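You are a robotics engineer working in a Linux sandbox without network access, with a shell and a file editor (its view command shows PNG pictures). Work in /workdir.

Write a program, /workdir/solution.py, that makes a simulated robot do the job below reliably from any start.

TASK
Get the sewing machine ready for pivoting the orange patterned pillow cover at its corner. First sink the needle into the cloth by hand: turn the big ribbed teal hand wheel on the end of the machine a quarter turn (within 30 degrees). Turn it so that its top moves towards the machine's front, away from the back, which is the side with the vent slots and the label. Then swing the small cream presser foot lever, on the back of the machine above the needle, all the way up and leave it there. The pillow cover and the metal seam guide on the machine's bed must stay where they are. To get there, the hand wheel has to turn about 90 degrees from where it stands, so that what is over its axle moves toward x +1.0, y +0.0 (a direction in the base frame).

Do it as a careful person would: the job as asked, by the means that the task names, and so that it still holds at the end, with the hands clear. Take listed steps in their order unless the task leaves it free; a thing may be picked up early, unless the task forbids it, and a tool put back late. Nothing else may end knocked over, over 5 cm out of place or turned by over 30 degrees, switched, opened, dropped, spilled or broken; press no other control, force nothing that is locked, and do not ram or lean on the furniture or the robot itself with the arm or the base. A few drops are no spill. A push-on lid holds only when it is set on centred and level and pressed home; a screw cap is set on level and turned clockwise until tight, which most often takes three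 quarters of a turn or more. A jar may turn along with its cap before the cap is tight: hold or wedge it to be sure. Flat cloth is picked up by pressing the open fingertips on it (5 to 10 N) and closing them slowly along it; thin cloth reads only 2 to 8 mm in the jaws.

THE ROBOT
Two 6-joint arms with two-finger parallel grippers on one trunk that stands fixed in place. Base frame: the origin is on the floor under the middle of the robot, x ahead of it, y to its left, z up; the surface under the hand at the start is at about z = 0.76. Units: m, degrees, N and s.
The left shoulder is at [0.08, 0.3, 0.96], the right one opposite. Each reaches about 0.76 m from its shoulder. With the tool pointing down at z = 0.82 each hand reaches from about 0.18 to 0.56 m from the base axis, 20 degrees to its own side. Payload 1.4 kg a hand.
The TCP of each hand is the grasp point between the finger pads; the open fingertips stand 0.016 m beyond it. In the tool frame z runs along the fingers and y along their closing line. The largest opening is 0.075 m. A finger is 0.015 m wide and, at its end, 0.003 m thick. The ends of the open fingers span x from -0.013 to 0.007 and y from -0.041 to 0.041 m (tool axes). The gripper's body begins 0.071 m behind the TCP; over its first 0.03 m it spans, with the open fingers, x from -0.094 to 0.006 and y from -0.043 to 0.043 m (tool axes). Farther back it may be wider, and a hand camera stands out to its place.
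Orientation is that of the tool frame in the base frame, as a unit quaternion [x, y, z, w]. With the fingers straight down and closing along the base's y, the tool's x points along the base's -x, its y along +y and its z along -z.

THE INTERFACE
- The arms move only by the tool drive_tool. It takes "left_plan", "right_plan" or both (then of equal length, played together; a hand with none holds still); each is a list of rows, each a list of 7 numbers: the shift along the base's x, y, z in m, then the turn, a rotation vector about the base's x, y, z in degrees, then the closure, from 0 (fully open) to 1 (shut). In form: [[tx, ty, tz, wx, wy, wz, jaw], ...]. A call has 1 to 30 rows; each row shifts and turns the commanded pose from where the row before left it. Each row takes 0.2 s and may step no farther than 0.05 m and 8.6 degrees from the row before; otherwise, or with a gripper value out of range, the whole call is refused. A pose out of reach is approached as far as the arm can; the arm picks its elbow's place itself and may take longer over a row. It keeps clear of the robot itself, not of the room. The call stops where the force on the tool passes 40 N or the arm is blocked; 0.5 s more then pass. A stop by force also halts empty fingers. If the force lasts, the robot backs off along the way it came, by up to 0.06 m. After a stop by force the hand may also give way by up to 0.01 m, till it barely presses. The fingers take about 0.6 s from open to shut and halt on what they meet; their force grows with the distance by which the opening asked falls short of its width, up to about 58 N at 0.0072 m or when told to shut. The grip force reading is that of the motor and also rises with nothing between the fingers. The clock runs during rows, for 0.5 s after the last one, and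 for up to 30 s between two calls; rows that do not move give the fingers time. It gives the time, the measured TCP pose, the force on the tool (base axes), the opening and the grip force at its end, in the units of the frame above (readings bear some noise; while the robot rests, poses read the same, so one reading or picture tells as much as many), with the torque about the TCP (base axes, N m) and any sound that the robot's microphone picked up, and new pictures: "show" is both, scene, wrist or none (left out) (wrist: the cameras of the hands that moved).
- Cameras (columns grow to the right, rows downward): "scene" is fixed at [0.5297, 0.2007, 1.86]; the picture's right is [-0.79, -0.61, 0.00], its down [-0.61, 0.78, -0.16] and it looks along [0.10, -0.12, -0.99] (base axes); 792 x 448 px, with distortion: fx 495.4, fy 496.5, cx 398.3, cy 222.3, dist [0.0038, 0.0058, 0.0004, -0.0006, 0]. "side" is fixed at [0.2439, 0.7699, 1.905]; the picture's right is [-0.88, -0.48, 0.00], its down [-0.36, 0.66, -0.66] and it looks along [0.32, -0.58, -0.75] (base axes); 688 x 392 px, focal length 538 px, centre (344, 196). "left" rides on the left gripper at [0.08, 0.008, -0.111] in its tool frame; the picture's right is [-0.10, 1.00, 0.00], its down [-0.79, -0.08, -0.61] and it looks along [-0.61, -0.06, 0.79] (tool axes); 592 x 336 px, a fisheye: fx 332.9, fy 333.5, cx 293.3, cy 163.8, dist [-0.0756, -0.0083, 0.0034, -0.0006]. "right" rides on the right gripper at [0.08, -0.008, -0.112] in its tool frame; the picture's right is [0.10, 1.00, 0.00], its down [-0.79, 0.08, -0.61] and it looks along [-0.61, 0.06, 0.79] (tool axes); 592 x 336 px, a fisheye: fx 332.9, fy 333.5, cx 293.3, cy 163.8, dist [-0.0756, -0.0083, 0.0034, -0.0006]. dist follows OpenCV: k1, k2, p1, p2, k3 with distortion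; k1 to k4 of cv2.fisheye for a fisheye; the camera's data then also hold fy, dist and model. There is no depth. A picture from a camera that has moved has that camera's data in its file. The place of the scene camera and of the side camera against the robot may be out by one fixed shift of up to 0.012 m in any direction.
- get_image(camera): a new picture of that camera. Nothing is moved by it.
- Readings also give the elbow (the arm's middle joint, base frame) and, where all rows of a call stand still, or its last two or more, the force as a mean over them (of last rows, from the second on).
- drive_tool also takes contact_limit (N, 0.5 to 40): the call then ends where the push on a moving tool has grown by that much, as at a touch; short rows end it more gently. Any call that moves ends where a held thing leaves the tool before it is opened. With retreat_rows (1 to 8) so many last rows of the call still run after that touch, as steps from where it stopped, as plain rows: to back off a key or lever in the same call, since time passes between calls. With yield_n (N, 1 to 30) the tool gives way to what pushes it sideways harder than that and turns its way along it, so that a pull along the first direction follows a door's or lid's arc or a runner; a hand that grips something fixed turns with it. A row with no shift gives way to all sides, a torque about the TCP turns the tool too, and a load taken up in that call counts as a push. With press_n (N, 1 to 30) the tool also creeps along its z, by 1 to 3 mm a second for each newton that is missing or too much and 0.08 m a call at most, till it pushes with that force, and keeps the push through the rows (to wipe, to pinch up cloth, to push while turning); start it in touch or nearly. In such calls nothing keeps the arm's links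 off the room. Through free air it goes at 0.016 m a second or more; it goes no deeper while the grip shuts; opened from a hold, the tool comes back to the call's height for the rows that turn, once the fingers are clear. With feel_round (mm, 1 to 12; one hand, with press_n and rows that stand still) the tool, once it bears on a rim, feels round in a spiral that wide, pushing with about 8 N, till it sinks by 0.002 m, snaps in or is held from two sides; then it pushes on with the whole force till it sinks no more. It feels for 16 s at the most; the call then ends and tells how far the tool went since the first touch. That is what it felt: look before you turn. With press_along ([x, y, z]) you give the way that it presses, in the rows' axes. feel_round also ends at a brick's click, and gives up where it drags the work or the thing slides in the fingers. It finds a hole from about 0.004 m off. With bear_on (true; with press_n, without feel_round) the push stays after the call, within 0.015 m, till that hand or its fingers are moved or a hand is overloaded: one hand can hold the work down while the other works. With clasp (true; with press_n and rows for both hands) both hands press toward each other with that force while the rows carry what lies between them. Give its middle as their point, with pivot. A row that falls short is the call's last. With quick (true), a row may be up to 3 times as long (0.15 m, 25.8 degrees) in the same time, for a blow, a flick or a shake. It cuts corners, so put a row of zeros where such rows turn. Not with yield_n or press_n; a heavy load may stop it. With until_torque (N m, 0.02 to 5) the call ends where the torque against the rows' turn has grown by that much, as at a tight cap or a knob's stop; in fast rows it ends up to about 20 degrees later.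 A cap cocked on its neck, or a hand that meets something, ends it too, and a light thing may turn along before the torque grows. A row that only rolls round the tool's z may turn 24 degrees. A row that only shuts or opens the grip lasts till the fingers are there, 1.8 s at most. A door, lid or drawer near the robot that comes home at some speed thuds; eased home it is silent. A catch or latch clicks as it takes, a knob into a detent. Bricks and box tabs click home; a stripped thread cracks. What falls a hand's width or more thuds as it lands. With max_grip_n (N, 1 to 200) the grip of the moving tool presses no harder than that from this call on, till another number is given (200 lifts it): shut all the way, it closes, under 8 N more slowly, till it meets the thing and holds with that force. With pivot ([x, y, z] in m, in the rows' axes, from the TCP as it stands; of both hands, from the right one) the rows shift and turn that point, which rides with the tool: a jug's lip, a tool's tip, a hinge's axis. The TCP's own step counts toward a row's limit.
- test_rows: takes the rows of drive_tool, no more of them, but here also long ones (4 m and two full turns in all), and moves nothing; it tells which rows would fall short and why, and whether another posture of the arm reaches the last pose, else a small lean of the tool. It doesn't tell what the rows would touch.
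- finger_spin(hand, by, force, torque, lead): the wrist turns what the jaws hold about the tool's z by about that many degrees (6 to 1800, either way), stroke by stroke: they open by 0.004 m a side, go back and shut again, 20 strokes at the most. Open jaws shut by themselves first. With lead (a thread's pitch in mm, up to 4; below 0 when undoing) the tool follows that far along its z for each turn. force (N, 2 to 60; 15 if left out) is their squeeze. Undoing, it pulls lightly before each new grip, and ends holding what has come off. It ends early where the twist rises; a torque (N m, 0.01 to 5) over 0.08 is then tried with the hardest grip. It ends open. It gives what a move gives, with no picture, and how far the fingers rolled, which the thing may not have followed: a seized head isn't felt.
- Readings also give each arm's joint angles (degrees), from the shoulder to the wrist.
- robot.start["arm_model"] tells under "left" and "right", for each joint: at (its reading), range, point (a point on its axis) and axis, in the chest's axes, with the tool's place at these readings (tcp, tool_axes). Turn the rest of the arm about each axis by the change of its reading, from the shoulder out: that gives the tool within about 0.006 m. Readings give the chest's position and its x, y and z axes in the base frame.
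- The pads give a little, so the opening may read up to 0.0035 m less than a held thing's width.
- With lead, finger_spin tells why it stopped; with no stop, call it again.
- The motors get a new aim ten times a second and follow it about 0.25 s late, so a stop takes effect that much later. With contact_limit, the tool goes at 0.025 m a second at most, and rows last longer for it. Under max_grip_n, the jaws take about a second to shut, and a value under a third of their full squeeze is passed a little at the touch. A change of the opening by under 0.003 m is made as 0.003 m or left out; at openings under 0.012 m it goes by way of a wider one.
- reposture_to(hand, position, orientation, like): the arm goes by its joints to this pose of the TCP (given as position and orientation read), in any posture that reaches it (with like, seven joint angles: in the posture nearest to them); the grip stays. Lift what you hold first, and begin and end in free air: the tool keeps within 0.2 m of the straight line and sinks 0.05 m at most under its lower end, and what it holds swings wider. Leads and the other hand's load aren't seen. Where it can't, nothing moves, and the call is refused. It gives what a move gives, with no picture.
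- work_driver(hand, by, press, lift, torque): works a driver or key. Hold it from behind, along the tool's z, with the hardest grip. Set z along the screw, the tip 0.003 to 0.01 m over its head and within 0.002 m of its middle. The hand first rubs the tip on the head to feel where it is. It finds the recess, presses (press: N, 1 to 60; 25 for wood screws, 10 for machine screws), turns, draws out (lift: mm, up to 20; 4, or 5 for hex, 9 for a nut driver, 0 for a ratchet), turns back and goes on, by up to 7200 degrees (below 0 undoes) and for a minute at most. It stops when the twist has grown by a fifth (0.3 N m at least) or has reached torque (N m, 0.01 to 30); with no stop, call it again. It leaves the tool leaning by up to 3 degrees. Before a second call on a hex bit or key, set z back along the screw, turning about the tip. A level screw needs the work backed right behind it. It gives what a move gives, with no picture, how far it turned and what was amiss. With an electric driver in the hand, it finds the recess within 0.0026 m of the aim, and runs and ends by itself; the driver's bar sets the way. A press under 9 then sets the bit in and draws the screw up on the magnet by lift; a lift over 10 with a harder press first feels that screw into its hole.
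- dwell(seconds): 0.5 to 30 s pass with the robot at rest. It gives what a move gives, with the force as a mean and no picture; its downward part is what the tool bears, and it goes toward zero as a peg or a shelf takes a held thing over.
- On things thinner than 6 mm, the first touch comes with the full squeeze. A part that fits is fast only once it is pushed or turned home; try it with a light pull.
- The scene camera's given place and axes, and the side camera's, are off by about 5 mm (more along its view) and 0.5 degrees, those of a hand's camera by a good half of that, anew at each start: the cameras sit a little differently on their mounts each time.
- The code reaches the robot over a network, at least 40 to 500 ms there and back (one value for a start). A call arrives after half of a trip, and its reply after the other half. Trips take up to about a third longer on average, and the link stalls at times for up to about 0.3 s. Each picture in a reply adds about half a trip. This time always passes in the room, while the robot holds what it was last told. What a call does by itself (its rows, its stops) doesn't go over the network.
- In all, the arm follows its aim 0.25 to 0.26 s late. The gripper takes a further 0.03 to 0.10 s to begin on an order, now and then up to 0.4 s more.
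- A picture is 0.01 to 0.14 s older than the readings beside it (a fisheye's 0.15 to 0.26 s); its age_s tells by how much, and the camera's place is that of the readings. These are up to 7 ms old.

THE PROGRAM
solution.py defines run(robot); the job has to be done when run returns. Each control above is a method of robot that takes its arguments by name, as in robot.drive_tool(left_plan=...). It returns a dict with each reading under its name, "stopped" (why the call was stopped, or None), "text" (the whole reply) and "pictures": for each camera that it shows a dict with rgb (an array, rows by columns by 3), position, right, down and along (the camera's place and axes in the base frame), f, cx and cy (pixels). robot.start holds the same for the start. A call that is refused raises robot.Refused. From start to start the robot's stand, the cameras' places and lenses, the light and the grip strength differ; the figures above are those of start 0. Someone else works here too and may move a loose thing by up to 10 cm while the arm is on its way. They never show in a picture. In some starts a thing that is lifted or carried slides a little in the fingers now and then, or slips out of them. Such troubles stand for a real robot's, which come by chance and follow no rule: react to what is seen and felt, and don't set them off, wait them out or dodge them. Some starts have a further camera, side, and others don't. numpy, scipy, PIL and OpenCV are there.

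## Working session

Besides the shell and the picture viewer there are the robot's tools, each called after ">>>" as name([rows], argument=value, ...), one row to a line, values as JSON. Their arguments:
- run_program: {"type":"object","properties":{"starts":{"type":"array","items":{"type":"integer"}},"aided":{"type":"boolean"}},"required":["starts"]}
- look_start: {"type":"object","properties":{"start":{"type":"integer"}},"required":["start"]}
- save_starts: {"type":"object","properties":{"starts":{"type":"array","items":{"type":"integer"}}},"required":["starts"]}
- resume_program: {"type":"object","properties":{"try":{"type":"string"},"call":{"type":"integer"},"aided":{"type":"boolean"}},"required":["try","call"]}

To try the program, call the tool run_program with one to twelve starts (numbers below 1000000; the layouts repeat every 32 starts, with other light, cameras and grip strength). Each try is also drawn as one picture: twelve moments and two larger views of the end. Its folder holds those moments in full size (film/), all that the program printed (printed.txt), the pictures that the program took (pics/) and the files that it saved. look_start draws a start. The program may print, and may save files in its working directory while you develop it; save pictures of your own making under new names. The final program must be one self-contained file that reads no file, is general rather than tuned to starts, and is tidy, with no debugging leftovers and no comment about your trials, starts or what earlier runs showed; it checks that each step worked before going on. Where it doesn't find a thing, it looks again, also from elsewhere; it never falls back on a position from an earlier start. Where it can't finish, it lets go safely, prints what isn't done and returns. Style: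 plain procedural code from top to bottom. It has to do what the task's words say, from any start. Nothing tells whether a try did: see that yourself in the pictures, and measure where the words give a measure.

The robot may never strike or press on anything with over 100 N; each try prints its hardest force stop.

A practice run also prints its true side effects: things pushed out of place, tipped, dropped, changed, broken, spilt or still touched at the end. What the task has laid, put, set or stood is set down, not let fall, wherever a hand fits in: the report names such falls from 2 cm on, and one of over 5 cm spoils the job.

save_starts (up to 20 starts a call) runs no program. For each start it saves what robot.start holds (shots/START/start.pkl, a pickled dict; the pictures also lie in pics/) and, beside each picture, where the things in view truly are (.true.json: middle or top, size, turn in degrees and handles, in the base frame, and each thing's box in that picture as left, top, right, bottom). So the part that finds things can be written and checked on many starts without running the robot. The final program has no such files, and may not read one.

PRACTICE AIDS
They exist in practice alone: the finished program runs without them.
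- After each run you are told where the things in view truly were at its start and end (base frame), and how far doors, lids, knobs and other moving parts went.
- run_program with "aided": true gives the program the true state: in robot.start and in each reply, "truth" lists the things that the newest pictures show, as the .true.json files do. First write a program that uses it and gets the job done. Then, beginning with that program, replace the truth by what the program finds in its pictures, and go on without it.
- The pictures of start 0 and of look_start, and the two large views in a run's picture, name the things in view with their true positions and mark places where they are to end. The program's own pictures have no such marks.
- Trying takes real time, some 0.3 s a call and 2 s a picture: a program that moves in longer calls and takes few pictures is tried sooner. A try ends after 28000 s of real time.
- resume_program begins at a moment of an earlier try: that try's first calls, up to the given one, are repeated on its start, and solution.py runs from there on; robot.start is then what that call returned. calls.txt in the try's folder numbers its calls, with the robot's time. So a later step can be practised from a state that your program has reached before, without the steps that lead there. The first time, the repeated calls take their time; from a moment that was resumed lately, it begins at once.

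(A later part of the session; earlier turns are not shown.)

```bash
cd /workdir && cat -n main.py
```

```text
     1	"""Sink a sewing machine's needle with its hand wheel, then raise its presser foot lever.
     2	
     3	The fixed cameras find the machine roughly. The hands are then aimed by their own cameras,
     4	relative to their fingertips, because the arms' readings are too coarse for this job.
     5	The task puts the machine's front toward +x, so the wheel and the lever turn about y.
     6	"""
     7	import cv2
     8	import numpy as np
     9	from scipy import ndimage as ndi
    10	from scipy.optimize import least_squares
    11	from scipy.spatial.transform import Rotation
    12	
    13	X, Y, Z = np.eye(3)
    14	TABLE_Z = 0.76
    15	FINGERTIPS = np.array([[0.006, -0.039, 0.016], [0.006, 0.039, 0.016]])  # tool frame, jaws open
    16	
    17	# The machine's build, from the middle of the hand wheel.
    18	WHEEL_HEIGHT = 0.246
    19	WHEEL_RADIUS = 0.034
    20	RIM = 0.008 * Y  # middle of the wheel's outer rim
    21	HANDLE = np.array([[x, y, 0.054] for x in (0, -0.012, -0.024) for y in (-0.162, -0.288)]
    22	                  + [[-0.038, y, 0.054] for y in np.linspace(-0.18, -0.27, 7)])
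    23	COVER = np.array([[x, y, 0.052] for x in (-0.018, 0.02) for y in (-0.04, -0.2, -0.25, -0.33)])
    24	SLOT = np.array([-0.031, -0.32, -0.026])
    25	
    26	# The machine's back, from the middle of the slot that the lever comes out of.
    27	SCREWS = np.array([[0, 0.050, 0.050], [0, -0.035, 0.030]])
    28	STRIPE_Z = -0.0123
    29	HINGE = np.array([-0.004, 0, -0.001])
    30	PADDLE = np.array([-0.038, 0, -0.030])  # with the lever down
    31	PADDLE_SIZE = np.array([0.012, 0.019, 0.005])
    32	ROD_RADIUS = 0.003
    33	LEVER_SWING = 70.0
    34	LEVER_UP = 62.0  # least angle in a picture, which is good to a few degrees, that counts as up
    35	
    36	WHEEL_TURN = 90.0
    37	STROKE_START, STROKE_MAX = -15.0, 47.0  # the hand's pitch at a grip, and the most it can add
    38	LIFT_PITCH = 8.0  # fingers a little downward, which keeps the wrist off its stop
    39	LIFT_STEP, LIFT_LEAD_MAX = 0.01, 0.21  # m of command; the soft arm pushes with about 1 N for 0.01 m
    40	MAP_STEP, MAP_HALF = 0.0005, 240  # m a cell, and cells a side, of the map of the machine's back
    41	
    42	
    43	class Unfinished(Exception):
    44	    """A step could not be done or confirmed."""
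    45	
    46	
    47	# ---------------------------------------------------------------- cameras
    48	
    49	def turn(vector):
    50	    """Rotation matrix of a rotation vector in degrees."""
    51	    return Rotation.from_rotvec(vector, degrees=True).as_matrix()
    52	
    53	
    54	def camera_axes(cam):
    55	    return np.array([cam["right"], cam["down"], cam["along"]], float)
    56	
    57	
    58	def lens(cam):
    59	    matrix = np.array([[cam["f"], 0, cam["cx"]], [0, cam.get("fy", cam["f"]), cam["cy"]], [0, 0, 1.0]])
    60	    return matrix, np.array(cam.get("dist", np.zeros(5)), float)
    61	
    62	
    63	def project(cam, points):
    64	    """Pixels of base-frame points (any array shape ending in 3)."""
    65	    x, y, z = np.moveaxis((np.asarray(points) - cam["position"]) @ camera_axes(cam).T, -1, 0)
    66	    matrix, k = lens(cam)
    67	    if cam.get("model") == "fisheye":
    68	        radius = np.hypot(x, y) + 1e-12
    69	        angle = np.arctan2(radius, z)
    70	        scale = angle * np.polyval([*k[::-1], 1], angle ** 2) / radius
    71	        u, v = x * scale, y * scale
    72	    else:
    73	        x, y = x / np.maximum(z, 1e-3), y / np.maximum(z, 1e-3)
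    74	        r2 = np.minimum(x * x + y * y, 2.0)
    75	        scale = 1 + r2 * (k[0] + r2 * (k[1] + r2 * k[4]))
    76	        u = x * scale + 2 * k[2] * x * y + k[3] * (r2 + 2 * x * x)
    77	        v = y * scale + 2 * k[3] * x * y + k[2] * (r2 + 2 * y * y)
    78	    return np.stack([u, v], -1) * matrix.diagonal()[:2] + matrix[:2, 2]
    79	
    80	
    81	def rays(cam, pixels):
    82	    """Unit base-frame directions of pixels."""
    83	    undistort = cv2.fisheye.undistortPoints if cam.get("model") == "fisheye" else cv2.undistortPoints
    84	    flat = undistort(np.array(pixels, float).reshape(-1, 1, 2), *lens(cam))[:, 0]
    85	    directions = np.c_[flat, np.ones(len(flat))] @ camera_axes(cam)
    86	    return directions / np.linalg.norm(directions, axis=1, keepdims=True)
    87	
    88	
    89	def on_plane(cam, directions, axis, level):
    90	    """Where rays from the camera meet the plane on which that coordinate has that level."""
    91	    return cam["position"] + directions * (level - cam["position"][axis]) / directions[..., axis, None]
    92	
    93	
    94	def sample(image, pixels):
    95	    return ndi.map_coordinates(image, [pixels[..., 1], pixels[..., 0]], order=1)
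    96	
    97	
    98	def balanced(cam, blur):
    99	    """The picture, smoothed and with its colour cast taken out."""
   100	    rgb = cv2.GaussianBlur(cam["rgb"].astype(np.float32), (0, 0), blur)
   101	    grey = rgb.mean(2)
   102	    plain = (np.ptp(rgb, axis=2) < 0.3 * grey) & (grey > 40) & (grey < 235)
   103	    return rgb / np.median(rgb[plain] / grey[plain, None], axis=0) if plain.any() else rgb
   104	
   105	
   106	def tealness(rgb):
   107	    r, g, b = np.moveaxis(rgb, 2, 0)
   108	    saturated = np.clip((g - r) / (g + r + 20) / 0.12 - 0.5, 0, 1)
   109	    return saturated * np.clip(2.5 - np.abs((b - g) / (b + g + 20) - 0.05) / 0.05, 0, 1)
   110	
   111	
   112	def circle(centre, radii, degrees):
   113	    """Points about an axis along y, angles by radii; the angle runs from the top toward +x."""
   114	    angles = np.radians(degrees)[:, None, None]
   115	    return centre + np.atleast_1d(radii)[:, None] * (np.sin(angles) * X + np.cos(angles) * Z)
   116	
   117	
   118	# ---------------------------------------------------------------- finding things
   119	
   120	def find_machine(cam):
   121	    """The wheel's middle, by the teal wheel and carrying handle on the cream cover; or None."""
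   122	    teal = cv2.GaussianBlur(tealness(balanced(cam, 0.7)), (0, 0), 0.7)
   123	    grid = np.stack(np.meshgrid(np.arange(0.45, 0.95, 0.003), np.arange(-0.15, 0.55, 0.003),
   124	                                TABLE_Z + WHEEL_HEIGHT), -1).reshape(-1, 3)
   125	
   126	    def share(points):
   127	        return np.mean([sample(teal, project(cam, grid + point)) for point in points], axis=0)
   128	
   129	    wheel = circle(RIM / 2, 0.8 * WHEEL_RADIUS, np.arange(-75, 76, 25.0))[:, 0]
   130	    score = np.sqrt(share(wheel)) * share(HANDLE) * (1 - share(COVER)) ** 3
   131	    return grid[score.argmax()] if score.max() > 0.35 else None
   132	
   133	
   134	def find_fingertip(cam, guess):
   135	    """Contrast and pixel of the dark fingertip near that pixel."""
   136	    half, zoom = 36, 4
   137	    corner = np.round(guess).astype(int) - half
   138	    grey = cv2.GaussianBlur(cam["rgb"].mean(2), (0, 0), 0.7)
   139	    patch = grey[corner[1]:corner[1] + 2 * half, corner[0]:corner[0] + 2 * half]
   140	    patch = cv2.resize(patch, None, fx=zoom, fy=zoom, interpolation=cv2.INTER_CUBIC)
   141	    finger, ground = np.percentile(patch[-12 * zoom:], 15), np.median(patch[:half * zoom])
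   142	    arc = np.radians(np.arange(-15, 196, 15))
   143	    for _ in range(2):
   144	        labels, _ = ndi.label(patch < (finger + ground) / 2)
   145	        lowest = labels[-1][labels[-1] > 0]
   146	        if not len(lowest):
   147	            return 0.0, guess
   148	        rows, columns = np.nonzero(labels == np.bincount(lowest).argmax())
   149	        tip = np.array([columns[rows < rows.min() + 3 * zoom].mean(), rows.min() - 0.5])
   150	        around = sample(patch, tip + 7 * zoom * np.c_[np.cos(arc), -np.sin(arc)])
   151	        finger = np.median(patch[rows, columns][rows < rows.min() + 10 * zoom])
   152	        ground = np.median(around)
   153	    return (around.min() - finger) / (ground + finger + 1), (tip + 0.5) / zoom - 0.5 + corner
   154	
   155	
   156	def find_wheel(cam, guess):
   157	    """Middle of the wheel's outer rim and angle of its white mark, seen from its end; or None."""
   158	    rgb = balanced(cam, 0.8)
   159	    teal = ndi.binary_fill_holes(tealness(cv2.GaussianBlur(rgb, (0, 0), 1.5)) > 0.4)
   160	    inside = ndi.distance_transform_edt(teal)
   161	    row, column = np.unravel_index(inside.argmax(), inside.shape)
   162	    distance = WHEEL_RADIUS * cam["f"] / max(inside.max(), 1)
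   163	    centre = cam["position"] + rays(cam, [column, row])[0] * distance
   164	    if np.linalg.norm(centre - guess) > 0.12:
   165	        return None
   166	
   167	    # Fit a circle to the places where the teal ends; fingers and trim count as outliers.
   168	    chroma = rgb[:, :, 1] - rgb[:, :, 0]
   169	    for _ in range(3):
   170	        spokes = project(cam, circle(centre, np.linspace(0.75, 1.25, 101) * WHEEL_RADIUS,
   171	                                     np.arange(0, 360, 4.0)))
   172	        slope = ndi.gaussian_filter1d(sample(chroma, spokes), 3, axis=1, order=1, mode="nearest")
   173	        edge = rays(cam, spokes[np.arange(len(spokes)), slope.argmin(1)])
   174	        fit = least_squares(
   175	            lambda c: 1000 * (np.linalg.norm(on_plane(cam, edge, 1, c[1]) - c, axis=1) - WHEEL_RADIUS),
   176	            centre, loss="cauchy", f_scale=0.4, x_scale=0.001)
   177	        centre = fit.x
   178	
   179	    spokes = circle(centre + 0.003 * Y, np.linspace(0.42, 0.68, 8) * WHEEL_RADIUS, np.arange(360.0))
   180	    red = sample(rgb[:, :, 0], project(cam, spokes)).mean(1)
   181	    mark = ndi.gaussian_filter1d(red - ndi.median_filter(red, 41, mode="wrap"), 2, mode="wrap")
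   182	    if np.mean(np.abs(fit.fun) < 1) < 0.5 or mark.max() < 15:
   183	        return None
   184	    return centre, float(mark.argmax())
   185	
   186	
   187	def cells(length):
   188	    return int(round(length / MAP_STEP))
   189	
   190	
   191	def box_mean(image, width, height):
   192	    return ndi.uniform_filter(image, (cells(height) | 1, cells(width) | 1))
   193	
   194	
   195	def square_frame_mean(image, inner, outer):
   196	    big, small = (cells(outer) | 1) ** 2, (cells(inner) | 1) ** 2
   197	    return (big * box_mean(image, outer, outer) - small * box_mean(image, inner, inner)) / (big - small)
   198	
   199	
   200	def best_cell(score, near, reach_y, reach_z):
   201	    """Place (0, y, z) and value of a map's highest cell around a place."""
   202	    row, column = MAP_HALF + cells(near[2]), MAP_HALF + cells(near[1])
   203	    top, left = max(row - cells(reach_z), 0), max(column - cells(reach_y), 0)
   204	    window = score[top:row + cells(reach_z) + 1, left:column + cells(reach_y) + 1]
   205	    if not window.size:
   206	        return near, 0.0
   207	    row, column = np.unravel_index(window.argmax(), window.shape)
   208	    return np.array([0, left + column - MAP_HALF, top + row - MAP_HALF]) * MAP_STEP, window.max()
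   209	
   210	
   211	def back_features(cam, guess):
   212	    """Rays to the slot and the screws, to the lowered paddle if seen, and to the stripe; or None."""
   213	    y, z = np.meshgrid(*[np.arange(-MAP_HALF, MAP_HALF + 1) * MAP_STEP] * 2)
   214	    pixels = project(cam, guess + np.stack([0 * y, y, z], -1)).astype(np.float32)
   215	    rgb = cv2.remap(balanced(cam, 0.6), pixels, None, cv2.INTER_LINEAR, borderMode=cv2.BORDER_REPLICATE)
   216	    light = rgb.max(2)
   217	    cream = np.percentile(light, 90)
   218	    filled = ndi.grey_closing(light, size=cells(0.009))
   219	    dark = (filled - light) / np.maximum(filled, 0.7 * cream)
   220	    slot_map = square_frame_mean(dark, 0.012, 0.019) - square_frame_mean(dark, 0.019, 0.026)
   221	    screw_map = ndi.gaussian_filter(dark, cells(0.0015)) - ndi.gaussian_filter(dark, cells(0.004))
   222	    stripe_map = box_mean(tealness(rgb), 0.006, 0.004)
   223	
   224	    score = np.maximum(slot_map, 0)
   225	    for part, place in ((screw_map, SCREWS[0]), (screw_map, SCREWS[1]),
   226	                        (stripe_map, STRIPE_Z * Z - 0.025 * Y)):
   227	        nearby = ndi.shift(ndi.maximum_filter(part, cells(0.018)), -place[:0:-1] / MAP_STEP, order=0)
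   228	        score *= np.sqrt(np.maximum(nearby, 0))
   229	    slot, strength = best_cell(slot_map, best_cell(score, np.zeros(3), 0.06, 0.06)[0], 0.003, 0.003)
   230	    screws = [best_cell(screw_map, slot + place, 0.011, 0.011) for place in SCREWS]
   231	    chroma = box_mean(rgb[:, :, 1] - rgb[:, :, 0], 0.008, 0.004)
   232	    stripe = [best_cell(chroma, slot + STRIPE_Z * Z + side * Y, 0, 0.011)[0]
   233	              for side in (-0.035, -0.02, 0.05, 0.07)]
   234	    stripe = [place for place in stripe if best_cell(stripe_map, place, 0, 0)[1] > 0.8]
   235	    if min(strength, screws[0][1], screws[1][1]) < 0.12 or len(stripe) < 2:
   236	        return None
   237	    points = [slot, screws[0][0], screws[1][0]]
   238	
   239	    # The lowered paddle is a bright level bar in front of the machine's grey head.
   240	    bar = box_mean(light, 0.024, 0.006)
   241	    bar_map = bar - np.maximum(np.roll(bar, cells(0.008), 0), np.roll(bar, -cells(0.008), 0))
   242	    expected = on_plane(cam, guess + slot + PADDLE - cam["position"], 0, guess[0]) - guess
   243	    place, contrast = best_cell(bar_map, expected, 0.014, 0.012)
   244	    if contrast > 0.2 * cream:
   245	        cell = MAP_HALF + cells(place[2]), MAP_HALF + cells(place[1])
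   246	        bright = (light > bar[cell] - 0.35 * contrast) & (np.abs(z - place[2]) < 0.007)
   247	        labels, _ = ndi.label(ndi.binary_opening(bright, np.ones((3, cells(0.02)))))
   248	        if labels[cell]:
   249	            points.append([0, y[labels == labels[cell]].mean(), z[labels == labels[cell]].mean()])
   250	    return guess + np.array(points) - cam["position"], guess + np.array(stripe) - cam["position"]
   251	
   252	
   253	def paddle_at(angle):
   254	    return HINGE + turn(angle * Y) @ (PADDLE - HINGE)
   255	
   256	
   257	def lever_outline(cam, slot, angle):
   258	    """Pixel ends of the straight edges of the lever's rod and paddle, with the lever at that angle."""
   259	    hinge, paddle = slot + HINGE, slot + paddle_at(angle)
   260	    across = np.cross(paddle - hinge, paddle - cam["position"])
   261	    across *= ROD_RADIUS / np.linalg.norm(across)
   262	    rod = hinge + np.array([[0.3], [0.75]]) * (paddle - hinge)
   263	    corners = (np.indices((2, 2, 2)).reshape(3, -1).T - 0.5) * PADDLE_SIZE @ turn(angle * Y).T
   264	    hull = cv2.convexHull(project(cam, paddle + corners).astype(np.float32))[:, 0]
   265	    return np.concatenate([project(cam, [rod + across, rod - across]),
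   266	                           np.stack([hull, np.roll(hull, 1, 0)], 1)])
   267	
   268	
   269	def lever_angle(cam, slot):
   270	    """The angle at which the lever's outline best follows the picture's edges; or None."""
   271	    grey = cv2.GaussianBlur(cam["rgb"].mean(2), (0, 0), 1.2)
< truncated lines 273-283 >
...282	        steps = np.abs(np.median(across, axis=1))
   283	        sharpness = (steps[1] - (steps[0] + steps[2]) / 2) / (steps.max(0) + 0.007)
   284	        scores.append(np.average(sharpness, weights=lengths))
   285	    return angles[np.argmax(scores)] if max(scores) > 0.3 else None
   286	
   287	
   288	def find_lever(cam, tcp, guess):
   289	    """Fit the machine's back to a hand's picture.
   290	
   291	    Gives the slot's place and the lever's angle (None if it is unclear); or None.
   292	    """
   293	    for _ in range(2):
   294	        features = back_features(cam, guess)
   295	        if features is None:
   296	            return None
   297	        points, stripe = features
   298	        model = np.vstack([np.zeros(3), SCREWS, PADDLE])[:len(points)]
   299	
   300	        def misfit(x):
   301	            error = turn(x[:3])
   302	            eye = {"position": tcp + error @ (cam["position"] - tcp)}
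   303	            wanted = x[3:] + model
   304	            off_points = on_plane(eye, points @ error.T, 0, wanted[:, :1]) - wanted
   305	            off_stripe = on_plane(eye, stripe @ error.T, 0, x[3])[:, 2] - x[5] - STRIPE_Z
   306	            return np.r_[off_points[:, 1:].ravel() / 0.0004, off_stripe / 0.0004, x[:3] / 4]
   307	
   308	        fit = least_squares(misfit, np.r_[0, 0, 0, guess], x_scale=[1] * 3 + [0.003] * 3)
   309	        error, guess = turn(fit.x[:3]), fit.x[3:]
   310	        cam = dict(cam, position=tcp + error @ (cam["position"] - tcp),
   311	                   **{key: error @ cam[key] for key in ("right", "down", "along")})
   312	    return (guess, lever_angle(cam, guess)) if np.abs(fit.fun).max() < 4 else None
   313	
   314	
   315	# ---------------------------------------------------------------- moving
   316	
   317	def new_arm(robot, name):
   318	    """What is kept about an arm: its reading, its commanded pose and its camera's mounting."""
   319	    arm = {"name": name, "jaw": 0.0, "tips": [(0.0, None), (0.0, None)], "lens": None}
   320	    take_reading(arm, robot.start)
   321	    arm["aim"], arm["facing"] = arm["position"], arm["rotation"]
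   322	    return arm
   323	
   324	
   325	def take_reading(arm, reply):
   326	    name = arm["name"]
   327	    arm["position"] = np.array(reply[name + "_position"])
   328	    arm["rotation"] = Rotation.from_quat(reply[name + "_orientation"]).as_matrix()
   329	    arm["width"] = reply[name + "_gripper_width"]
   330	
   331	
   332	def level_hand(camera_side, yaw, pitch):
   333	    """Fingers toward +x and closing upright, the camera to that side; then yawed and pitched."""
   334	    return turn(pitch * Y) @ turn(yaw * Z) @ np.c_[camera_side, np.cross(X, camera_side), X]
   335	
   336	
   337	def move(robot, arm, aim=None, facing=None, jaw=None, step=0.03, swing=7.0, hold=0, **options):
   338	    """Command a pose in a straight line. False if the move was stopped or left the arm's reach."""
   339	    aim = arm["aim"] if aim is None else aim
   340	    facing = arm["facing"] if facing is None else facing
   341	    arm["jaw"] = arm["jaw"] if jaw is None else jaw
   342	    lead, lean = arm["aim"] - arm["position"], arm["facing"] @ arm["rotation"].T
   343	    shift = aim - arm["aim"]
   344	    twist = Rotation.from_matrix(facing @ arm["facing"].T).as_rotvec(degrees=True)
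   345	    count = int(max(np.linalg.norm(shift) / step, np.linalg.norm(twist) / swing)) + 1
   346	    rows = [np.r_[shift / count, twist / count, arm["jaw"]].tolist()] * count
   347	    rows += [[0.0] * 6 + [arm["jaw"]]] * hold
   348	    for first in range(0, len(rows), 30):
   349	        reply = robot.drive_tool(**{arm["name"] + "_plan": rows[first:first + 30]}, **options)
   350	        take_reading(arm, reply)
   351	        if reply["stopped"]:
   352	            arm["aim"], arm["facing"] = arm["position"], arm["rotation"]
   353	            return False
   354	        if "out of reach" in reply["text"]:  # the call ends at that row, and the command with it
   355	            arm["aim"], arm["facing"] = arm["position"] + lead, lean @ arm["rotation"]
   356	            return False
   357	    arm["aim"], arm["facing"] = aim, facing
   358	    return True
   359	
   360	
   361	def travel(robot, arm, aim, facing=None, jaw=None):
   362	    """A move through free air."""
   363	    if not move(robot, arm, aim, facing, jaw):
   364	        raise Unfinished(f"the {arm['name']} hand met something or could not reach its goal")
   365	
   366	
   367	def settle(robot, arm, target, facing=None, within=0.001):
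   368	    """Bring the reading onto the target, leading the command by what the joints' friction keeps back."""
   369	    for _ in range(8):
   370	        lead = np.clip(arm["aim"] - arm["position"], -0.018, 0.018)
   371	        travel(robot, arm, target + lead, facing)
   372	        if np.linalg.norm(arm["position"] - target) < within:
   373	            break
   374	
   375	
   376	def note_fingertips(arm, cam):
   377	    """Keep the clearest sight so far of each open fingertip, and from both the TCP in camera axes."""
   378	    guesses = project(cam, arm["position"] + FINGERTIPS @ arm["rotation"].T)
   379	    arm["tips"] = [max(old, find_fingertip(cam, guess), key=lambda sight: sight[0])
   380	                   for old, guess in zip(arm["tips"], guesses)]
   381	    if min(contrast for contrast, _ in arm["tips"]) < 0.15:
   382	        return
   383	    first, second = rays(cam, [pixel for _, pixel in arm["tips"]]) @ arm["rotation"]
   384	    span = FINGERTIPS[1] - FINGERTIPS[0]
   385	    near, far = np.linalg.lstsq(np.c_[-first, second], span, rcond=None)[0]
   386	    if np.linalg.norm(far * second - near * first - span) < 0.0015:
   387	        to_tcp = (near * first + far * second) / 2 - FINGERTIPS.mean(0)
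   388	        arm["lens"] = camera_axes(cam) @ arm["rotation"] @ to_tcp
   389	
   390	
   391	def look(robot, arm):
   392	    """A picture from the hand, its camera placed by the fingertips once these have been seen."""
   393	    cam = robot.get_image(camera=arm["name"])["pictures"][arm["name"]]
   394	    if arm["lens"] is None:
   395	        return cam
   396	    return dict(cam, position=arm["position"] - arm["lens"] @ camera_axes(cam))
   397	
   398	
   399	def raise_and_calibrate(robot, arm):
   400	    """Lift the open hand off the table and measure its camera against its fingertips."""
   401	    note_fingertips(arm, robot.start["pictures"][arm["name"]])
   402	    above = arm["position"] + 0.07 * Z
   403	    inward = -np.sign(above[1]) * Y
   404	    for offset in (0.1 * inward, 0.15 * inward, 0.05 * inward + 0.03 * X, -0.05 * inward):
   405	        travel(robot, arm, above + offset, jaw=0.0)
   406	        note_fingertips(arm, robot.get_image(camera=arm["name"])["pictures"][arm["name"]])
   407	        if arm["lens"] is not None and min(contrast for contrast, _ in arm["tips"]) > 0.3:
   408	            return
   409	    if arm["lens"] is None:
   410	        raise Unfinished(f"the {arm['name']} hand's camera does not show its fingertips")
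   411	
   412	
   413	# ---------------------------------------------------------------- the job
   414	
   415	def locate_machine(robot, left):
   416	    """The wheel's rough place, from the fixed cameras or else from the left hand's."""
   417	    for name in 2 * [name for name in ("scene", "side") if name in robot.start["pictures"]]:
   418	        wheel = find_machine(robot.get_image(camera=name)["pictures"][name])
   419	        if wheel is not None:
   420	            return wheel
   421	    travel(robot, left, np.array([0.5, 0.22, 1.08]), level_hand(Y, 0, 10))
   422	    for yaw in (15, 30, 0):
   423	        travel(robot, left, np.array([0.5, 0.2, 1.17]), level_hand(Y, yaw, 25))
   424	        wheel = find_machine(look(robot, left))
   425	        if wheel is not None:
   426	            return wheel
   427	    raise Unfinished("the sewing machine was not found")
   428	
   429	
   430	def sight_wheel(robot, arm, rim):
   431	    """The rim's middle and the mark's angle, looking again from other places if need be."""
   432	    for offset in (None, 0.08 * Y, 0.1 * Y + 0.03 * Z, 0.1 * Y - 0.03 * Z, 0.1 * Y - 0.03 * X):
   433	        if offset is not None:
   434	            travel(robot, arm, rim + offset)
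   435	        found = find_wheel(look(robot, arm), rim)
   436	        if found is not None:
   437	            return found
   438	    raise Unfinished("the hand wheel or its mark was not found")
   439	
   440	
   441	def centre_on_wheel(robot, arm, rim, facing):
   442	    """Hold the open jaws on the wheel's axis, just outside its face."""
   443	    for _ in range(5):
   444	        settle(robot, arm, rim + 0.03 * Y, facing)
   445	        rim, mark = sight_wheel(robot, arm, rim)
   446	        miss = np.abs(rim + 0.03 * Y - arm["position"])
   447	        if (miss < [0.002, 0.004, 0.0015]).all():
   448	            break
   449	    return rim, mark
   450	
   451	
   452	def stroke_wheel(robot, arm, rim, angle):
   453	    """Slide the jaws over the rim, grip, turn about the axle, let go and slide off again."""
   454	    for depth in (0.02, 0.013, 0.0):
   455	        settle(robot, arm, rim + depth * Y, within=0.002)
   456	    if abs(rim[1] - arm["position"][1]) < 0.005:
   457	        gripped = move(robot, arm, jaw=1.0, hold=2, max_grip_n=35)
   458	        if gripped and abs(arm["width"] - 2 * WHEEL_RADIUS) < 0.006:
   459	            move(robot, arm, arm["position"], turn(angle * Y) @ arm["facing"], swing=4.0, hold=1)
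   460	        move(robot, arm, arm["position"], arm["rotation"])
   461	        move(robot, arm, jaw=0.0, hold=1)
   462	    move(robot, arm, arm["aim"] + (rim - arm["position"] + 0.035 * Y)[1] * Y, step=0.01)
   463	
   464	
   465	def turn_wheel(robot, arm, wheel):
   466	    """Turn the wheel forward in strokes until its mark has gone a quarter turn."""
   467	    # Slanted like this, the fingers clear the machine and the camera faces the wheel's end.
   468	    facing = level_hand(Y, -45, STROKE_START)
   469	    travel(robot, arm, wheel + [-0.12, 0.12, 0.01], level_hand(Y, -30, -5))
   470	    travel(robot, arm, wheel + 0.09 * Y, facing)
   471	    rim, _ = sight_wheel(robot, arm, wheel + RIM)
   472	    rim, first_mark = centre_on_wheel(robot, arm, rim, facing)
   473	    turned = 0.0
   474	    for _ in range(7):
   475	        stroke_wheel(robot, arm, rim, min(WHEEL_TURN - turned, STROKE_MAX))
   476	        rim, mark = centre_on_wheel(robot, arm, rim, facing)
   477	        turned = (mark - first_mark + 135) % 360 - 135
   478	        if turned > WHEEL_TURN - 8:
   479	            break
   480	    travel(robot, arm, rim + 0.08 * Y)
   481	    travel(robot, arm, wheel + [-0.2, 0.12, 0.01], level_hand(Y, -30, 0))
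   482	    print(f"The hand wheel is turned by {turned:.0f} degrees.")
   483	    if abs(turned - WHEEL_TURN) > 25:
   484	        raise Unfinished("the hand wheel is not at a quarter turn")
   485	
   486	
   487	def sight_lever(robot, arm, slot):
   488	    """The slot's place and the lever's angle, looking again from other places if need be."""
   489	    for offset in ([0, 0, 0], [-0.03, -0.02, 0], [0.01, 0.01, 0.04], [-0.03, 0.02, -0.01],
   490	                   [-0.04, -0.04, 0.03]):
   491	        settle(robot, arm, slot + [-0.11, -0.015, -0.055] + offset, level_hand(-Y, 0, LIFT_PITCH), 0.005)
   492	        found = find_lever(look(robot, arm), arm["position"], slot)
   493	        if found is not None and found[1] is not None:
   494	            return found
   495	    raise Unfinished("the presser foot lever was not found")
   496	
   497	
   498	def push_lever(robot, arm, slot, patience):
   499	    """Carry the paddle up its arc on the shut fingers until it has stood still at the top."""
   500	    facing = level_hand(-Y, 0, LIFT_PITCH)
   501	    path = slot + [paddle_at(angle) for angle in np.arange(LEVER_SWING + 1)] + [-0.005, -0.002, -0.008]
   502	    for back in (0.035, 0.0):
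   503	        settle(robot, arm, path[0] - 0.012 * Z - back * X, within=0.002)
   504	
   505	    # The arm bends under the load, so its height is led step by step and the rest is corrected.
   506	    stalls = 0
   507	    while stalls < patience and arm["aim"][2] - arm["position"][2] < LIFT_LEAD_MAX:
   508	        height = arm["position"][2]
   509	        goal = path[np.abs(path[:, 2] - height - 0.003).argmin()]
   510	        shift = 0.7 * (goal - arm["position"]) * (X + Y) + LIFT_STEP * Z
   511	        tilt = Rotation.from_matrix(facing @ arm["rotation"].T).as_rotvec(degrees=True)
   512	        moved = move(robot, arm, arm["aim"] + shift, turn(0.8 * tilt) @ arm["facing"], step=0.006)
   513	        if not moved or arm["position"][2] > path[-1, 2] + 0.02:
   514	            break
   515	        if height > path[-1, 2] - 0.012 and arm["position"][2] - height < 0.001:
   516	            stalls += 1
   517	    move(robot, arm, arm["position"] - 0.02 * Z, facing, step=0.015)
   518	    move(robot, arm, arm["aim"] - 0.05 * X)
   519	
   520	
   521	def lift_lever(robot, arm, wheel):
   522	    """Push the lever up until the hand's camera shows that it stays at the end of its swing."""
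   523	    travel(robot, arm, wheel + SLOT + [-0.18, -0.03, -0.01], level_hand(-Y, 0, LIFT_PITCH), jaw=1.0)
   524	    slot, _ = sight_lever(robot, arm, wheel + SLOT)
   525	    slot, _ = sight_lever(robot, arm, slot)
   526	    for patience in (2, 5, 8):
   527	        push_lever(robot, arm, slot, patience)
   528	        slot, angle = sight_lever(robot, arm, slot)
   529	        if angle >= LEVER_UP:
   530	            break
   531	    travel(robot, arm, slot + [-0.2, -0.03, -0.01])
   532	    print(f"The presser foot lever stands at {angle:.0f} of {LEVER_SWING:.0f} degrees.")
   533	    if angle < LEVER_UP:
   534	        raise Unfinished("the presser foot lever is not all the way up")
   535	
   536	
   537	def let_go(robot, arm):
   538	    """Take the load off a hand, open it if it holds something and draw it back along its fingers."""
   539	    move(robot, arm, arm["position"], arm["rotation"])
   540	    if arm["width"] > 0.005:
   541	        move(robot, arm, jaw=0.0, hold=1)
   542	    move(robot, arm, arm["position"] - 0.07 * arm["rotation"][:, 2], step=0.015)
   543	
   544	
   545	def run(robot):
   546	    left, right = new_arm(robot, "left"), new_arm(robot, "right")
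   547	    arm, undone = left, "turning the hand wheel and raising the presser foot lever"
   548	    try:
   549	        raise_and_calibrate(robot, left)
   550	        turn_wheel(robot, left, locate_machine(robot, left))
   551	        arm, undone = right, "raising the presser foot lever"
   552	        raise_and_calibrate(robot, right)
   553	        lift_lever(robot, right, locate_machine(robot, left))
   554	    except (Unfinished, robot.Refused) as trouble:
   555	        print(f"Not done: {undone} ({trouble}).")
   556	        let_go(robot, arm)
```

```bash
cd /workdir && cat wrap.txt && echo ------- && cat faults.txt && echo ------- && cat brief.py && echo ------ && cat margins.py && ls runs | tail -20
```

```text
import pickle
np.set_printoptions(precision=4, suppress=True, linewidth=200)
_run = run
_LOG = []
class _Proxy:
    def __init__(self, robot):
        self._r = robot; self.start = robot.start; self.Refused = robot.Refused; self.n = 0
    def _truth(self, r):
        return ' '.join('%s=%s' % (t['name'][-5:], t['now']) for t in r.get('truth', []) if t['name'] in ('hand wheel', 'presser foot lever'))
    def drive_tool(self, **k):
        r = self._r.drive_tool(**k); self.n += 1
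        h = 'left' if 'left_plan' in k else 'right'; rows = np.array(k[h + '_plan'])
        print(self.n, h[0], 't', r['time'], 'd', (rows[:, :3].sum(0) * 1000).round(1), rows[:, 3:6].sum(0).round(0), 'j', rows[-1, 6], 'p', (np.array(r[h + '_position']) * 1000).round(1), 'F', r[h + '_ft_force'], 'Ty', r[h + '_ft_torque'][1], 'w', r[h + '_gripper_width'], r[h + '_finger_force'], r['stopped'] or '', self._truth(r), [l for l in r['text'].split('\n') if 'sound' in l or 'heard' in l or 'reach' in l] or '')
        _LOG.append(('drive', k, r)); return r
    def get_image(self, **k):
        r = self._r.get_image(**k); self.n += 1
        print(self.n, 'image', k['camera'], self._truth(r)); _LOG.append(('image', k, r)); return r
def _spy(name, show):
    f = globals()[name]
    def g(*a, **k):
        o = f(*a, **k); print('   >', name, show(o, a)); _LOG.append((name, a if name != 'note_fingertips' else None, o)); return o
    globals()[name] = g
_spy('find_wheel', lambda o, a: o and ((o[0] * 1000).round(1), o[1]))
_spy('find_machine', lambda o, a: o)
_spy('find_lever', lambda o, a: o and ((o[0] * 1000).round(1), o[1]))
_spy('lever_angle', lambda o, a: o)
_spy('note_fingertips', lambda o, a: (a[0]['tips'], a[0]['lens']))
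def run(robot):
    _LOG.append(('start', None, robot.start))
    try:
        _run(_Proxy(robot))
    finally:
        pickle.dump(_LOG, open('log.pkl', 'wb'))
        print('\n' * 3 + ' ' * 3000)
-------

_fm, _fw, _fl, _pl = find_machine, find_wheel, find_lever, push_lever
_N = {'w': 0, 'l': 0, 'p': 0}
def find_machine(cam):
    return _fm(cam) if cam.get('model') == 'fisheye' else None
def find_wheel(cam, guess):
    _N['w'] += 1; o = _fw(cam, guess); print('   real wheel', o and ((o[0] * 1000).round(1), o[1]))
    return None if _N['w'] in (1, 2, 3, 4, 7) else o
def find_lever(cam, tcp, guess):
    _N['l'] += 1; o = _fl(cam, tcp, guess); print('   real lever', o and ((o[0] * 1000).round(1), o[1]))
    return None if _N['l'] in (1, 2, 3, 4, 8, 9, 10, 11) else o
def push_lever(robot, arm, slot, patience):
    global LIFT_LEAD_MAX
    _N['p'] += 1; LIFT_LEAD_MAX = 0.04 if _N['p'] == 1 else 0.21
    _pl(robot, arm, slot, patience)
-------
import re,sys
for f in sys.argv[1:]:
    print('==',f)
    for l in open(f+'/printed.txt'):
        l=l.rstrip()
        if not l.strip() or 'note_fing' in l or ' image ' in l or 'lever_angle' in l: continue
        l=re.sub(r' t [\d.]+','',l); l=re.sub(r' Ty \S+','',l); l=re.sub(r' +',' ',l).replace('[0. 0. 0.] ','').replace('w 0.0749 ','').replace('[ ','[')
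        if ' l d ' in l: l=re.sub(r' lever=\S+','',l)
        if ' r d ' in l: l=re.sub(r' wheel=\S+','',l); l=re.sub(r' w 0.0 \S+','',l)
        print(l[:170])
------
import pickle,sys,numpy as np,re
np.set_printoptions(precision=1,suppress=True,linewidth=220)
for d in sys.argv[1:]:
    L=pickle.load(open(d+'/log.pkl','rb')); txt=open(d+'/printed.txt').read()
    print('==',d,[l for l in txt.split('\n') if l.startswith(('The','Not'))])
    tips=[[round(float(v),2) for v in re.findall(r'float64\(([-\d.e]+)\)',l)] for l in txt.split('\n') if 'note_fing' in l]
    print(' tips',tips)
    print(' machine',[None if r is None else (r*1000).round().tolist() for k,a,r in L if k=='find_machine'])
    print(' wheel',[None if r is None else (*(r[0]*1000).round().astype(int).tolist(),int(r[1])) for k,a,r in L if k=='find_wheel'])
    print(' lever',[None if r is None else (*(r[0]*1000).round().astype(int).tolist(),r[1] if r[1] is None else int(r[1])) for k,a,r in L if k=='find_lever'])
    st=L[0][2]; aim={h:np.array(st[h+'_position']) for h in('left','right')}; lead=[];zs=[];slot=None;F={'left':[], 'right':[]};grips=[]
    for k,a,r in L:
        if k=='find_lever' and r is not None and not zs: slot=r[0]
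        if k!='drive': continue
        h='left' if 'left_plan' in a else 'right'; rows=np.array(a[h+'_plan']); aim[h]=aim[h]+rows[:,:3].sum(0)
        p=np.array(r[h+'_position']); F[h].append(np.linalg.norm(r[h+'_ft_force']))
        if r['stopped']: print('  STOP',r['stopped']); aim[h]=p
        if 'max_grip_n' in a: grips.append((r['left_gripper_width'],r['left_finger_force']))
        if h=='right' and abs(rows[:,2].sum()-.01)<1e-9: lead.append((aim[h]-p)[2]*1000); zs.append((p-slot)*1000)
    zs=np.array(zs)
    print(' grips',grips,'maxF',{h:round(float(max(v)),1) for h,v in F.items() if v})
    if lead:
        i=np.diff(zs[:,2]).argmax(); print(' lead before snap %.0f, max %.0f; z before snap %.0f, top'%(lead[i],max(lead),zs[i,2]),zs[-3:,2])
004_start1
004_start2
004_start3
004_start7
004_start8
005_start0
006_start0
007_start1
007_start2
007_start3
008_start4
008_start5
008_start6
008_start7
008_start8
008_start9
009_start10
009_start12
010_start10
010_start12
```

```bash
cd /workdir && sed -n 268,290p main.py && python3 brief.py runs/008_start4 | head -120
```

```text
def lever_angle(cam, slot):
    """The angle at which the lever's outline best follows the picture's edges; or None."""
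    grey = cv2.GaussianBlur(cam["rgb"].mean(2), (0, 0), 1.2)
    slopes = np.gradient(grey / np.percentile(grey, 80))[::-1]
    angles, scores = np.arange(-4.0, LEVER_SWING + 7), []
    for angle in angles:
        ends = lever_outline(cam, slot, angle)
        along = ends[:, 1] - ends[:, 0]
        lengths = np.linalg.norm(along, axis=1)
        normals = along[:, ::-1] * [1, -1] / lengths[:, None]
        pixels = ends[:, 0] + np.linspace(0.15, 0.85, 10)[:, None, None] * along
        pixels = np.array([pixels - 4 * normals, pixels, pixels + 4 * normals])
        across = sum(sample(slope, pixels) * part for slope, part in zip(slopes, normals.T))
        steps = np.abs(np.median(across, axis=1))
        sharpness = (steps[1] - (steps[0] + steps[2]) / 2) / (steps.max(0) + 0.007)
        scores.append(np.average(sharpness, weights=lengths))
    return angles[np.argmax(scores)] if max(scores) > 0.3 else None


def find_lever(cam, tcp, guess):
    """Fit the machine's back to a hand's picture.

== runs/008_start4
1 l d [20. -100. 90.] j 0.0 p [417.8 201.4 989.6] F [-7.5, 2.3, -2.2] w 0.075 0.0 wheel=0.0
 > find_machine [0.69 0.153 1.006]
4 l d [151.8 72.9 28.4] [57. -95. -89.] j 0.0 p [568. 273. 1015.6] F [-5.6, -1.2, 2.5] w 0.075 0.1 wheel=0.0
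5 l d [120. -30. -10.] [4. -17. -15.] j 0.0 p [689.1 244.1 1006.5] F [-6.1, -0.7, 2.6] w 0.075 0.1 wheel=0.0
 > find_wheel (array([723.1, 174.5, 984.3]), 6.0)
7 l d [34. -39.6 -22.2] j 0.0 p [720.3 203.7 991.4] F [-8.7, 1.0, 4.0] w 0.075 0.1 wheel=0.0
8 l d [2.8 0.8 -7.1] j 0.0 p [723.7 204.2 983.3] F [-6.8, 0.0, 3.1] w 0.075 0.0 wheel=0.0
9 l d [-0.6 0.3 1. ] j 0.0 p [723.7 204.4 983.5] F [-4.4, -0.5, 2.3] w 0.075 0.1 wheel=0.0
10 l d [-0.6 0.1 0.8] j 0.0 p [723.7 204.4 983.5] F [-1.0, 0.3, 0.5] w 0.075 0.0 wheel=0.0
11 l d [-0.6 0.1 0.8] j 0.0 p [723.7 204.5 983.5] F [0.2, 0.7, -0.8] w 0.075 0.1 wheel=0.0
12 l d [-0.6 -0. 0.8] j 0.0 p [723.4 204.5 981.9] F [2.7, 0.2, -1.4] w 0.075 0.1 wheel=0.0
13 l d [-0.3 -0. 2.4] j 0.0 p [723.1 204.4 980.4] F [6.8, 0.2, -4.4] w 0.075 0.1 wheel=0.0
14 l d [0. 0.1 3.9] j 0.0 p [722.8 204.4 978.4] F [5.8, 0.4, -3.4] w 0.075 0.0 wheel=0.0
 > find_wheel (array([724.1, 168.4, 987. ]), 3.0)
16 l d [1.3 -6. 8.6] j 0.0 p [724. 200.5 988.8] F [5.2, 0.8, -3.4] w 0.075 0.0 wheel=0.0
17 l d [0.1 -2.1 -1.8] j 0.0 p [723.9 197.9 988.9] F [2.4, -0.4, -1.5] w 0.075 0.0 wheel=0.0
18 l d [0.2 0.5 -1.9] j 0.0 p [724.1 198.3 988.6] F [0.3, -0.2, -1.0] w 0.075 0.0 wheel=0.0
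19 l d [-0. 0.1 -1.6] j 0.0 p [724.3 198.6 988.6] F [-1.7, 1.1, -0.2] w 0.075 0.1 wheel=0.0
20 l d [-0.2 -0.2 -1.6] j 0.0 p [724.2 198.4 988.6] F [-0.9, 0.4, 0.8] w 0.075 0.1 wheel=0.0
21 l d [-0.1 0. -1.6] j 0.0 p [724.2 198.2 988.5] F [-1.9, 0.9, 1.9] w 0.075 0.0 wheel=0.0
22 l d [-0.1 0.2 -1.5] j 0.0 p [724.2 198.4 988.6] F [-1.9, -0.3, 1.1] w 0.075 0.1 wheel=0.0
23 l d [-0.1 0. -1.6] j 0.0 p [724. 198.5 989. ] F [-3.8, -0.5, 2.5] w 0.075 0.0 wheel=0.0
 > find_wheel (array([723.5, 167.9, 987. ]), 3.0)
25 l d [-0.5 -0.6 -2. ] j 0.0 p [723.6 198.3 988.5] F [-2.9, 0.6, 2.4] w 0.075 0.1 wheel=0.0
26 l d [-0.1 -0.4 -1.5] j 0.0 p [723.3 197.9 987.6] F [-3.7, 0.2, 2.6] w 0.075 0.1 wheel=0.0
 > find_wheel (array([723.6, 166.9, 988.5]), 3.0)
28 l d [0.3 -11. 0.9] j 0.0 p [722.3 186.4 987.7] F [-5.9, 0.3, 1.3] w 0.075 0.1 wheel=0.0
29 l d [1.3 -6.5 0.8] j 0.0 p [723.9 181. 989.1] F [-5.5, 0.7, 3.5] w 0.075 0.1 wheel=0.0
30 l d [-0.3 -14.1 -0.6] j 0.0 p [722.9 166.3 988.6] F [-3.6, 0.6, 0.7] w 0.075 0.1 wheel=0.0
31 l d j 1.0 p [723.2 166.1 987.9] F [-4.1, 0.3, 1.9] w 0.0699 35.4 wheel=-0.6
32 l d [-2.6 1.6 6.8] [-0. 50. -0.] j 1.0 p [707.8 166.6 988.1] F [-12.0, 5.6, 1.9] w 0.0699 35.0 wheel=53.8
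33 l d [-15.4 0.5 0.2] [-1. 3. -3.] j 1.0 p [707.1 166.3 988.4] F [10.4, 0.2, 0.9] w 0.0699 34.9 wheel=53.6
34 l d j 0.0 p [707.2 166.8 988.1] F [3.9, -0.5, 0.6] w 0.075 0.0 wheel=53.6
35 l d [0. 35.1 0. ] j 0.0 p [708.7 201.2 985.4] F [0.3, -1.3, -1.1] w 0.075 0.0 wheel=53.6
36 l d [14.9 -4.3 3.1] [0. -53. 4.] j 0.0 p [721.3 200.1 994.5] F [-7.4, -0.2, 3.3] w 0.075 0.1 wheel=53.6
37 l d [2.3 -3.2 -6. ] j 0.0 p [723.7 196.3 989.5] F [-9.1, -0.3, 4.2] w 0.075 0.2 wheel=53.6
38 l d [-0.1 0.6 -1. ] j 0.0 p [723.7 196.4 988.7] F [-6.4, 0.0, 2.5] w 0.075 0.1 wheel=53.6
 > find_wheel (array([723.1, 167.1, 987.3]), 56.0)
40 l d [-0.6 -9.3 -1.4] j 0.0 p [723.3 186.8 989.1] F [-4.4, 0.1, 2.4] w 0.075 0.2 wheel=53.6
41 l d [-0.2 -6.7 -1.8] j 0.0 p [722.9 181.4 987.6] F [-3.3, 0.5, 2.1] w 0.075 0.3 wheel=53.6
42 l d [0.2 -14.3 -0.3] j 0.0 p [722.2 166.3 987.7] F [-4.5, 1.4, 3.1] w 0.075 0.0 wheel=53.6
43 l d j 1.0 p [722.2 165.8 987.7] F [-5.0, 0.8, 2.1] w 0.0701 34.7 wheel=53.5
44 l d [-2.1 1.4 6.8] [0. 37. 0.] j 1.0 p [714.4 165.7 985.6] F [-16.4, 4.1, -0.1] w 0.0701 35.1 wheel=92.7
45 l d [-7.8 -0.1 -2.1] [-1. 1. -3.] j 1.0 p [713.5 166.2 985.6] F [-0.6, 0.2, 1.7] w 0.0701 34.6 wheel=92.8
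46 l d j 0.0 p [713.6 166.4 985.8] F [0.0, 0.0, 0.1] w 0.075 0.0 wheel=92.8
47 l d [0. 35.7 0. ] j 0.0 p [715.8 201. 985.6] F [5.6, -1.2, -0.3] w 0.075 0.0 wheel=92.8
48 l d [7.3 -3.9 1.7] [0. -38. 3.] j 0.0 p [721.6 199.1 991.2] F [-6.5, 0.6, 4.3] w 0.075 0.1 wheel=92.8
49 l d [1.5 -2. -3.9] j 0.0 p [722.5 197.1 987.8] F [-1.5, 0.4, 1.5] w 0.075 0.1 wheel=92.8
 > find_wheel (array([723.5, 167.3, 986.9]), 95.0)
51 l d [0.2 51.9 3.4] j 0.0 p [723.7 248.3 991.8] F [-8.0, -1.2, 3.7] w 0.075 0.0 wheel=92.8
52 l d [-233.5 25.7 29.1] [-3. 22. 15.] j 0.0 p [492. 271.1 1019.8] F [4.1, 0.1, -2.2] w 0.075 0.1 wheel=92.8
The hand wheel is turned by 92 degrees.
53 r d [20. 100. 90.] j 0.0 p [414.4 -201.3 976.3] F [-7.3, -1.2, -3.2] w 0.075 0.1 lever=-0.0
 > find_machine [0.69 0.153 1.006]
56 r d [62.8 3.2 -4.2] [-69. -69. 69.] j 1.0 p [479.8 -195.7 973.5] F [0.9, 0.6, 2.7] lever=-0.0
57 r d [69.2 13.7 -43.5] j 1.0 p [546.1 -183.4 928.6] F [-4.3, -1.8, 3.9] lever=-0.0
 > find_lever (array([676.6, -154.3, 972.4]), np.float64(-1.0))
59 r d [20.5 14.1 -6.2] j 1.0 p [567.6 -170.3 925.3] F [-3.9, -2.2, 3.0] lever=-0.0
 > find_lever (array([672.8, -154.5, 974.4]), np.float64(-2.0))
61 r d [27.2 13.8 -0.9] j 1.0 p [595.2 -156.4 924.7] F [-3.3, -2.8, 2.3] lever=-0.0
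62 r d [34.6 -0.1 -0.3] j 1.0 p [629.2 -154.9 924.8] F [-6.6, -2.8, 3.5] lever=-0.0
63 r d [0.4 -1.1 10. ] [-0. 1. 0.] j 1.0 p [630. -155.4 921.2] F [1.6, 1.5, -3.6] lever=-0.0
64 r d [-0.2 -0.7 10. ] [0. -1. -0.] j 1.0 p [630.7 -155.7 933.8] F [3.3, 2.0, -2.6] lever=-0.0
65 r d [-1. -0.5 10. ] [-0. -0. -0.] j 1.0 p [629.4 -156.2 936.6] F [2.9, 1.1, -4.5] lever=2.2
66 r d [-1.4 -0.2 10. ] [0. -1. -0.] j 1.0 p [628.1 -156.6 939.2] F [5.2, 2.4, -6.9] lever=4.8
67 r d [-1.7 0.1 10. ] [0. -1. -0.] j 1.0 p [626.1 -155.9 942.3] F [2.3, 2.0, -6.1] lever=8.8
68 r d [-1.6 -0.4 10. ] [1. -1. -0.] j 1.0 p [624.8 -156.1 944.5] F [3.7, 2.5, -6.0] lever=11.4
69 r d [-1.4 -0.2 10. ] [1. -1. -0.] j 1.0 p [623.1 -156.2 947. ] F [4.3, 1.8, -6.7] lever=15.2
70 r d [-0.8 -0.2 10. ] [1. -1. 0.] j 1.0 p [621.2 -156.1 950.2] F [2.3, 1.3, -5.2] lever=20.1
71 r d [-0.4 -0.2 10. ] [1. -1. 0.] j 1.0 p [620.2 -156.7 953.3] F [1.3, 2.4, -7.6] lever=23.9
72 r d [-0.2 0.2 10. ] [0. -1. 0.] j 1.0 p [618.4 -156.4 957.9] F [-4.6, -0.3, -6.1] lever=31.3
73 r d [0.6 -0. 10. ] [0. -1. 1.] j 1.0 p [620.7 -156.2 985.6] F [0.3, 2.2, -6.3] lever=70.0
74 r d [2.9 -0.2 10. ] [-1. 2. -0.] j 1.0 p [620.4 -156.4 986.4] F [-4.0, 1.4, -7.0] lever=70.0
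75 r d [3.1 -0. 10. ] [0. -0. -0.] j 1.0 p [622.8 -156.2 986.7] F [-7.2, 0.4, -8.5] lever=70.0
76 r d [-6. 2.8 -82.3] [-3. 8. -0.] j 1.0 p [623.5 -154.3 972.4] F [-1.2, -0.2, 3.3] lever=68.9
77 r d [-50. 0. 0.] j 1.0 p [575.8 -155.6 962.8] F [4.8, 1.6, -2.6] lever=68.9
78 r d [-13. -13.9 -38.4] j 1.0 p [560.7 -167.2 933.3] F [0.4, 1.2, 2.9] lever=68.9
79 r d [2.1 -2.3 -8.9] j 1.0 p [561.3 -171.4 921. ] F [-1.9, -0.8, 1.8] lever=68.9
 > find_lever (array([675.4, -157. , 973.5]), np.float64(68.0))
81 r d [-86.4 -14.7 44.1] j 1.0 p [477.8 -185.1 960.5] F [1.9, 0.4, -0.9] lever=68.9
The presser foot lever stands at 68 of 70 degrees.
```

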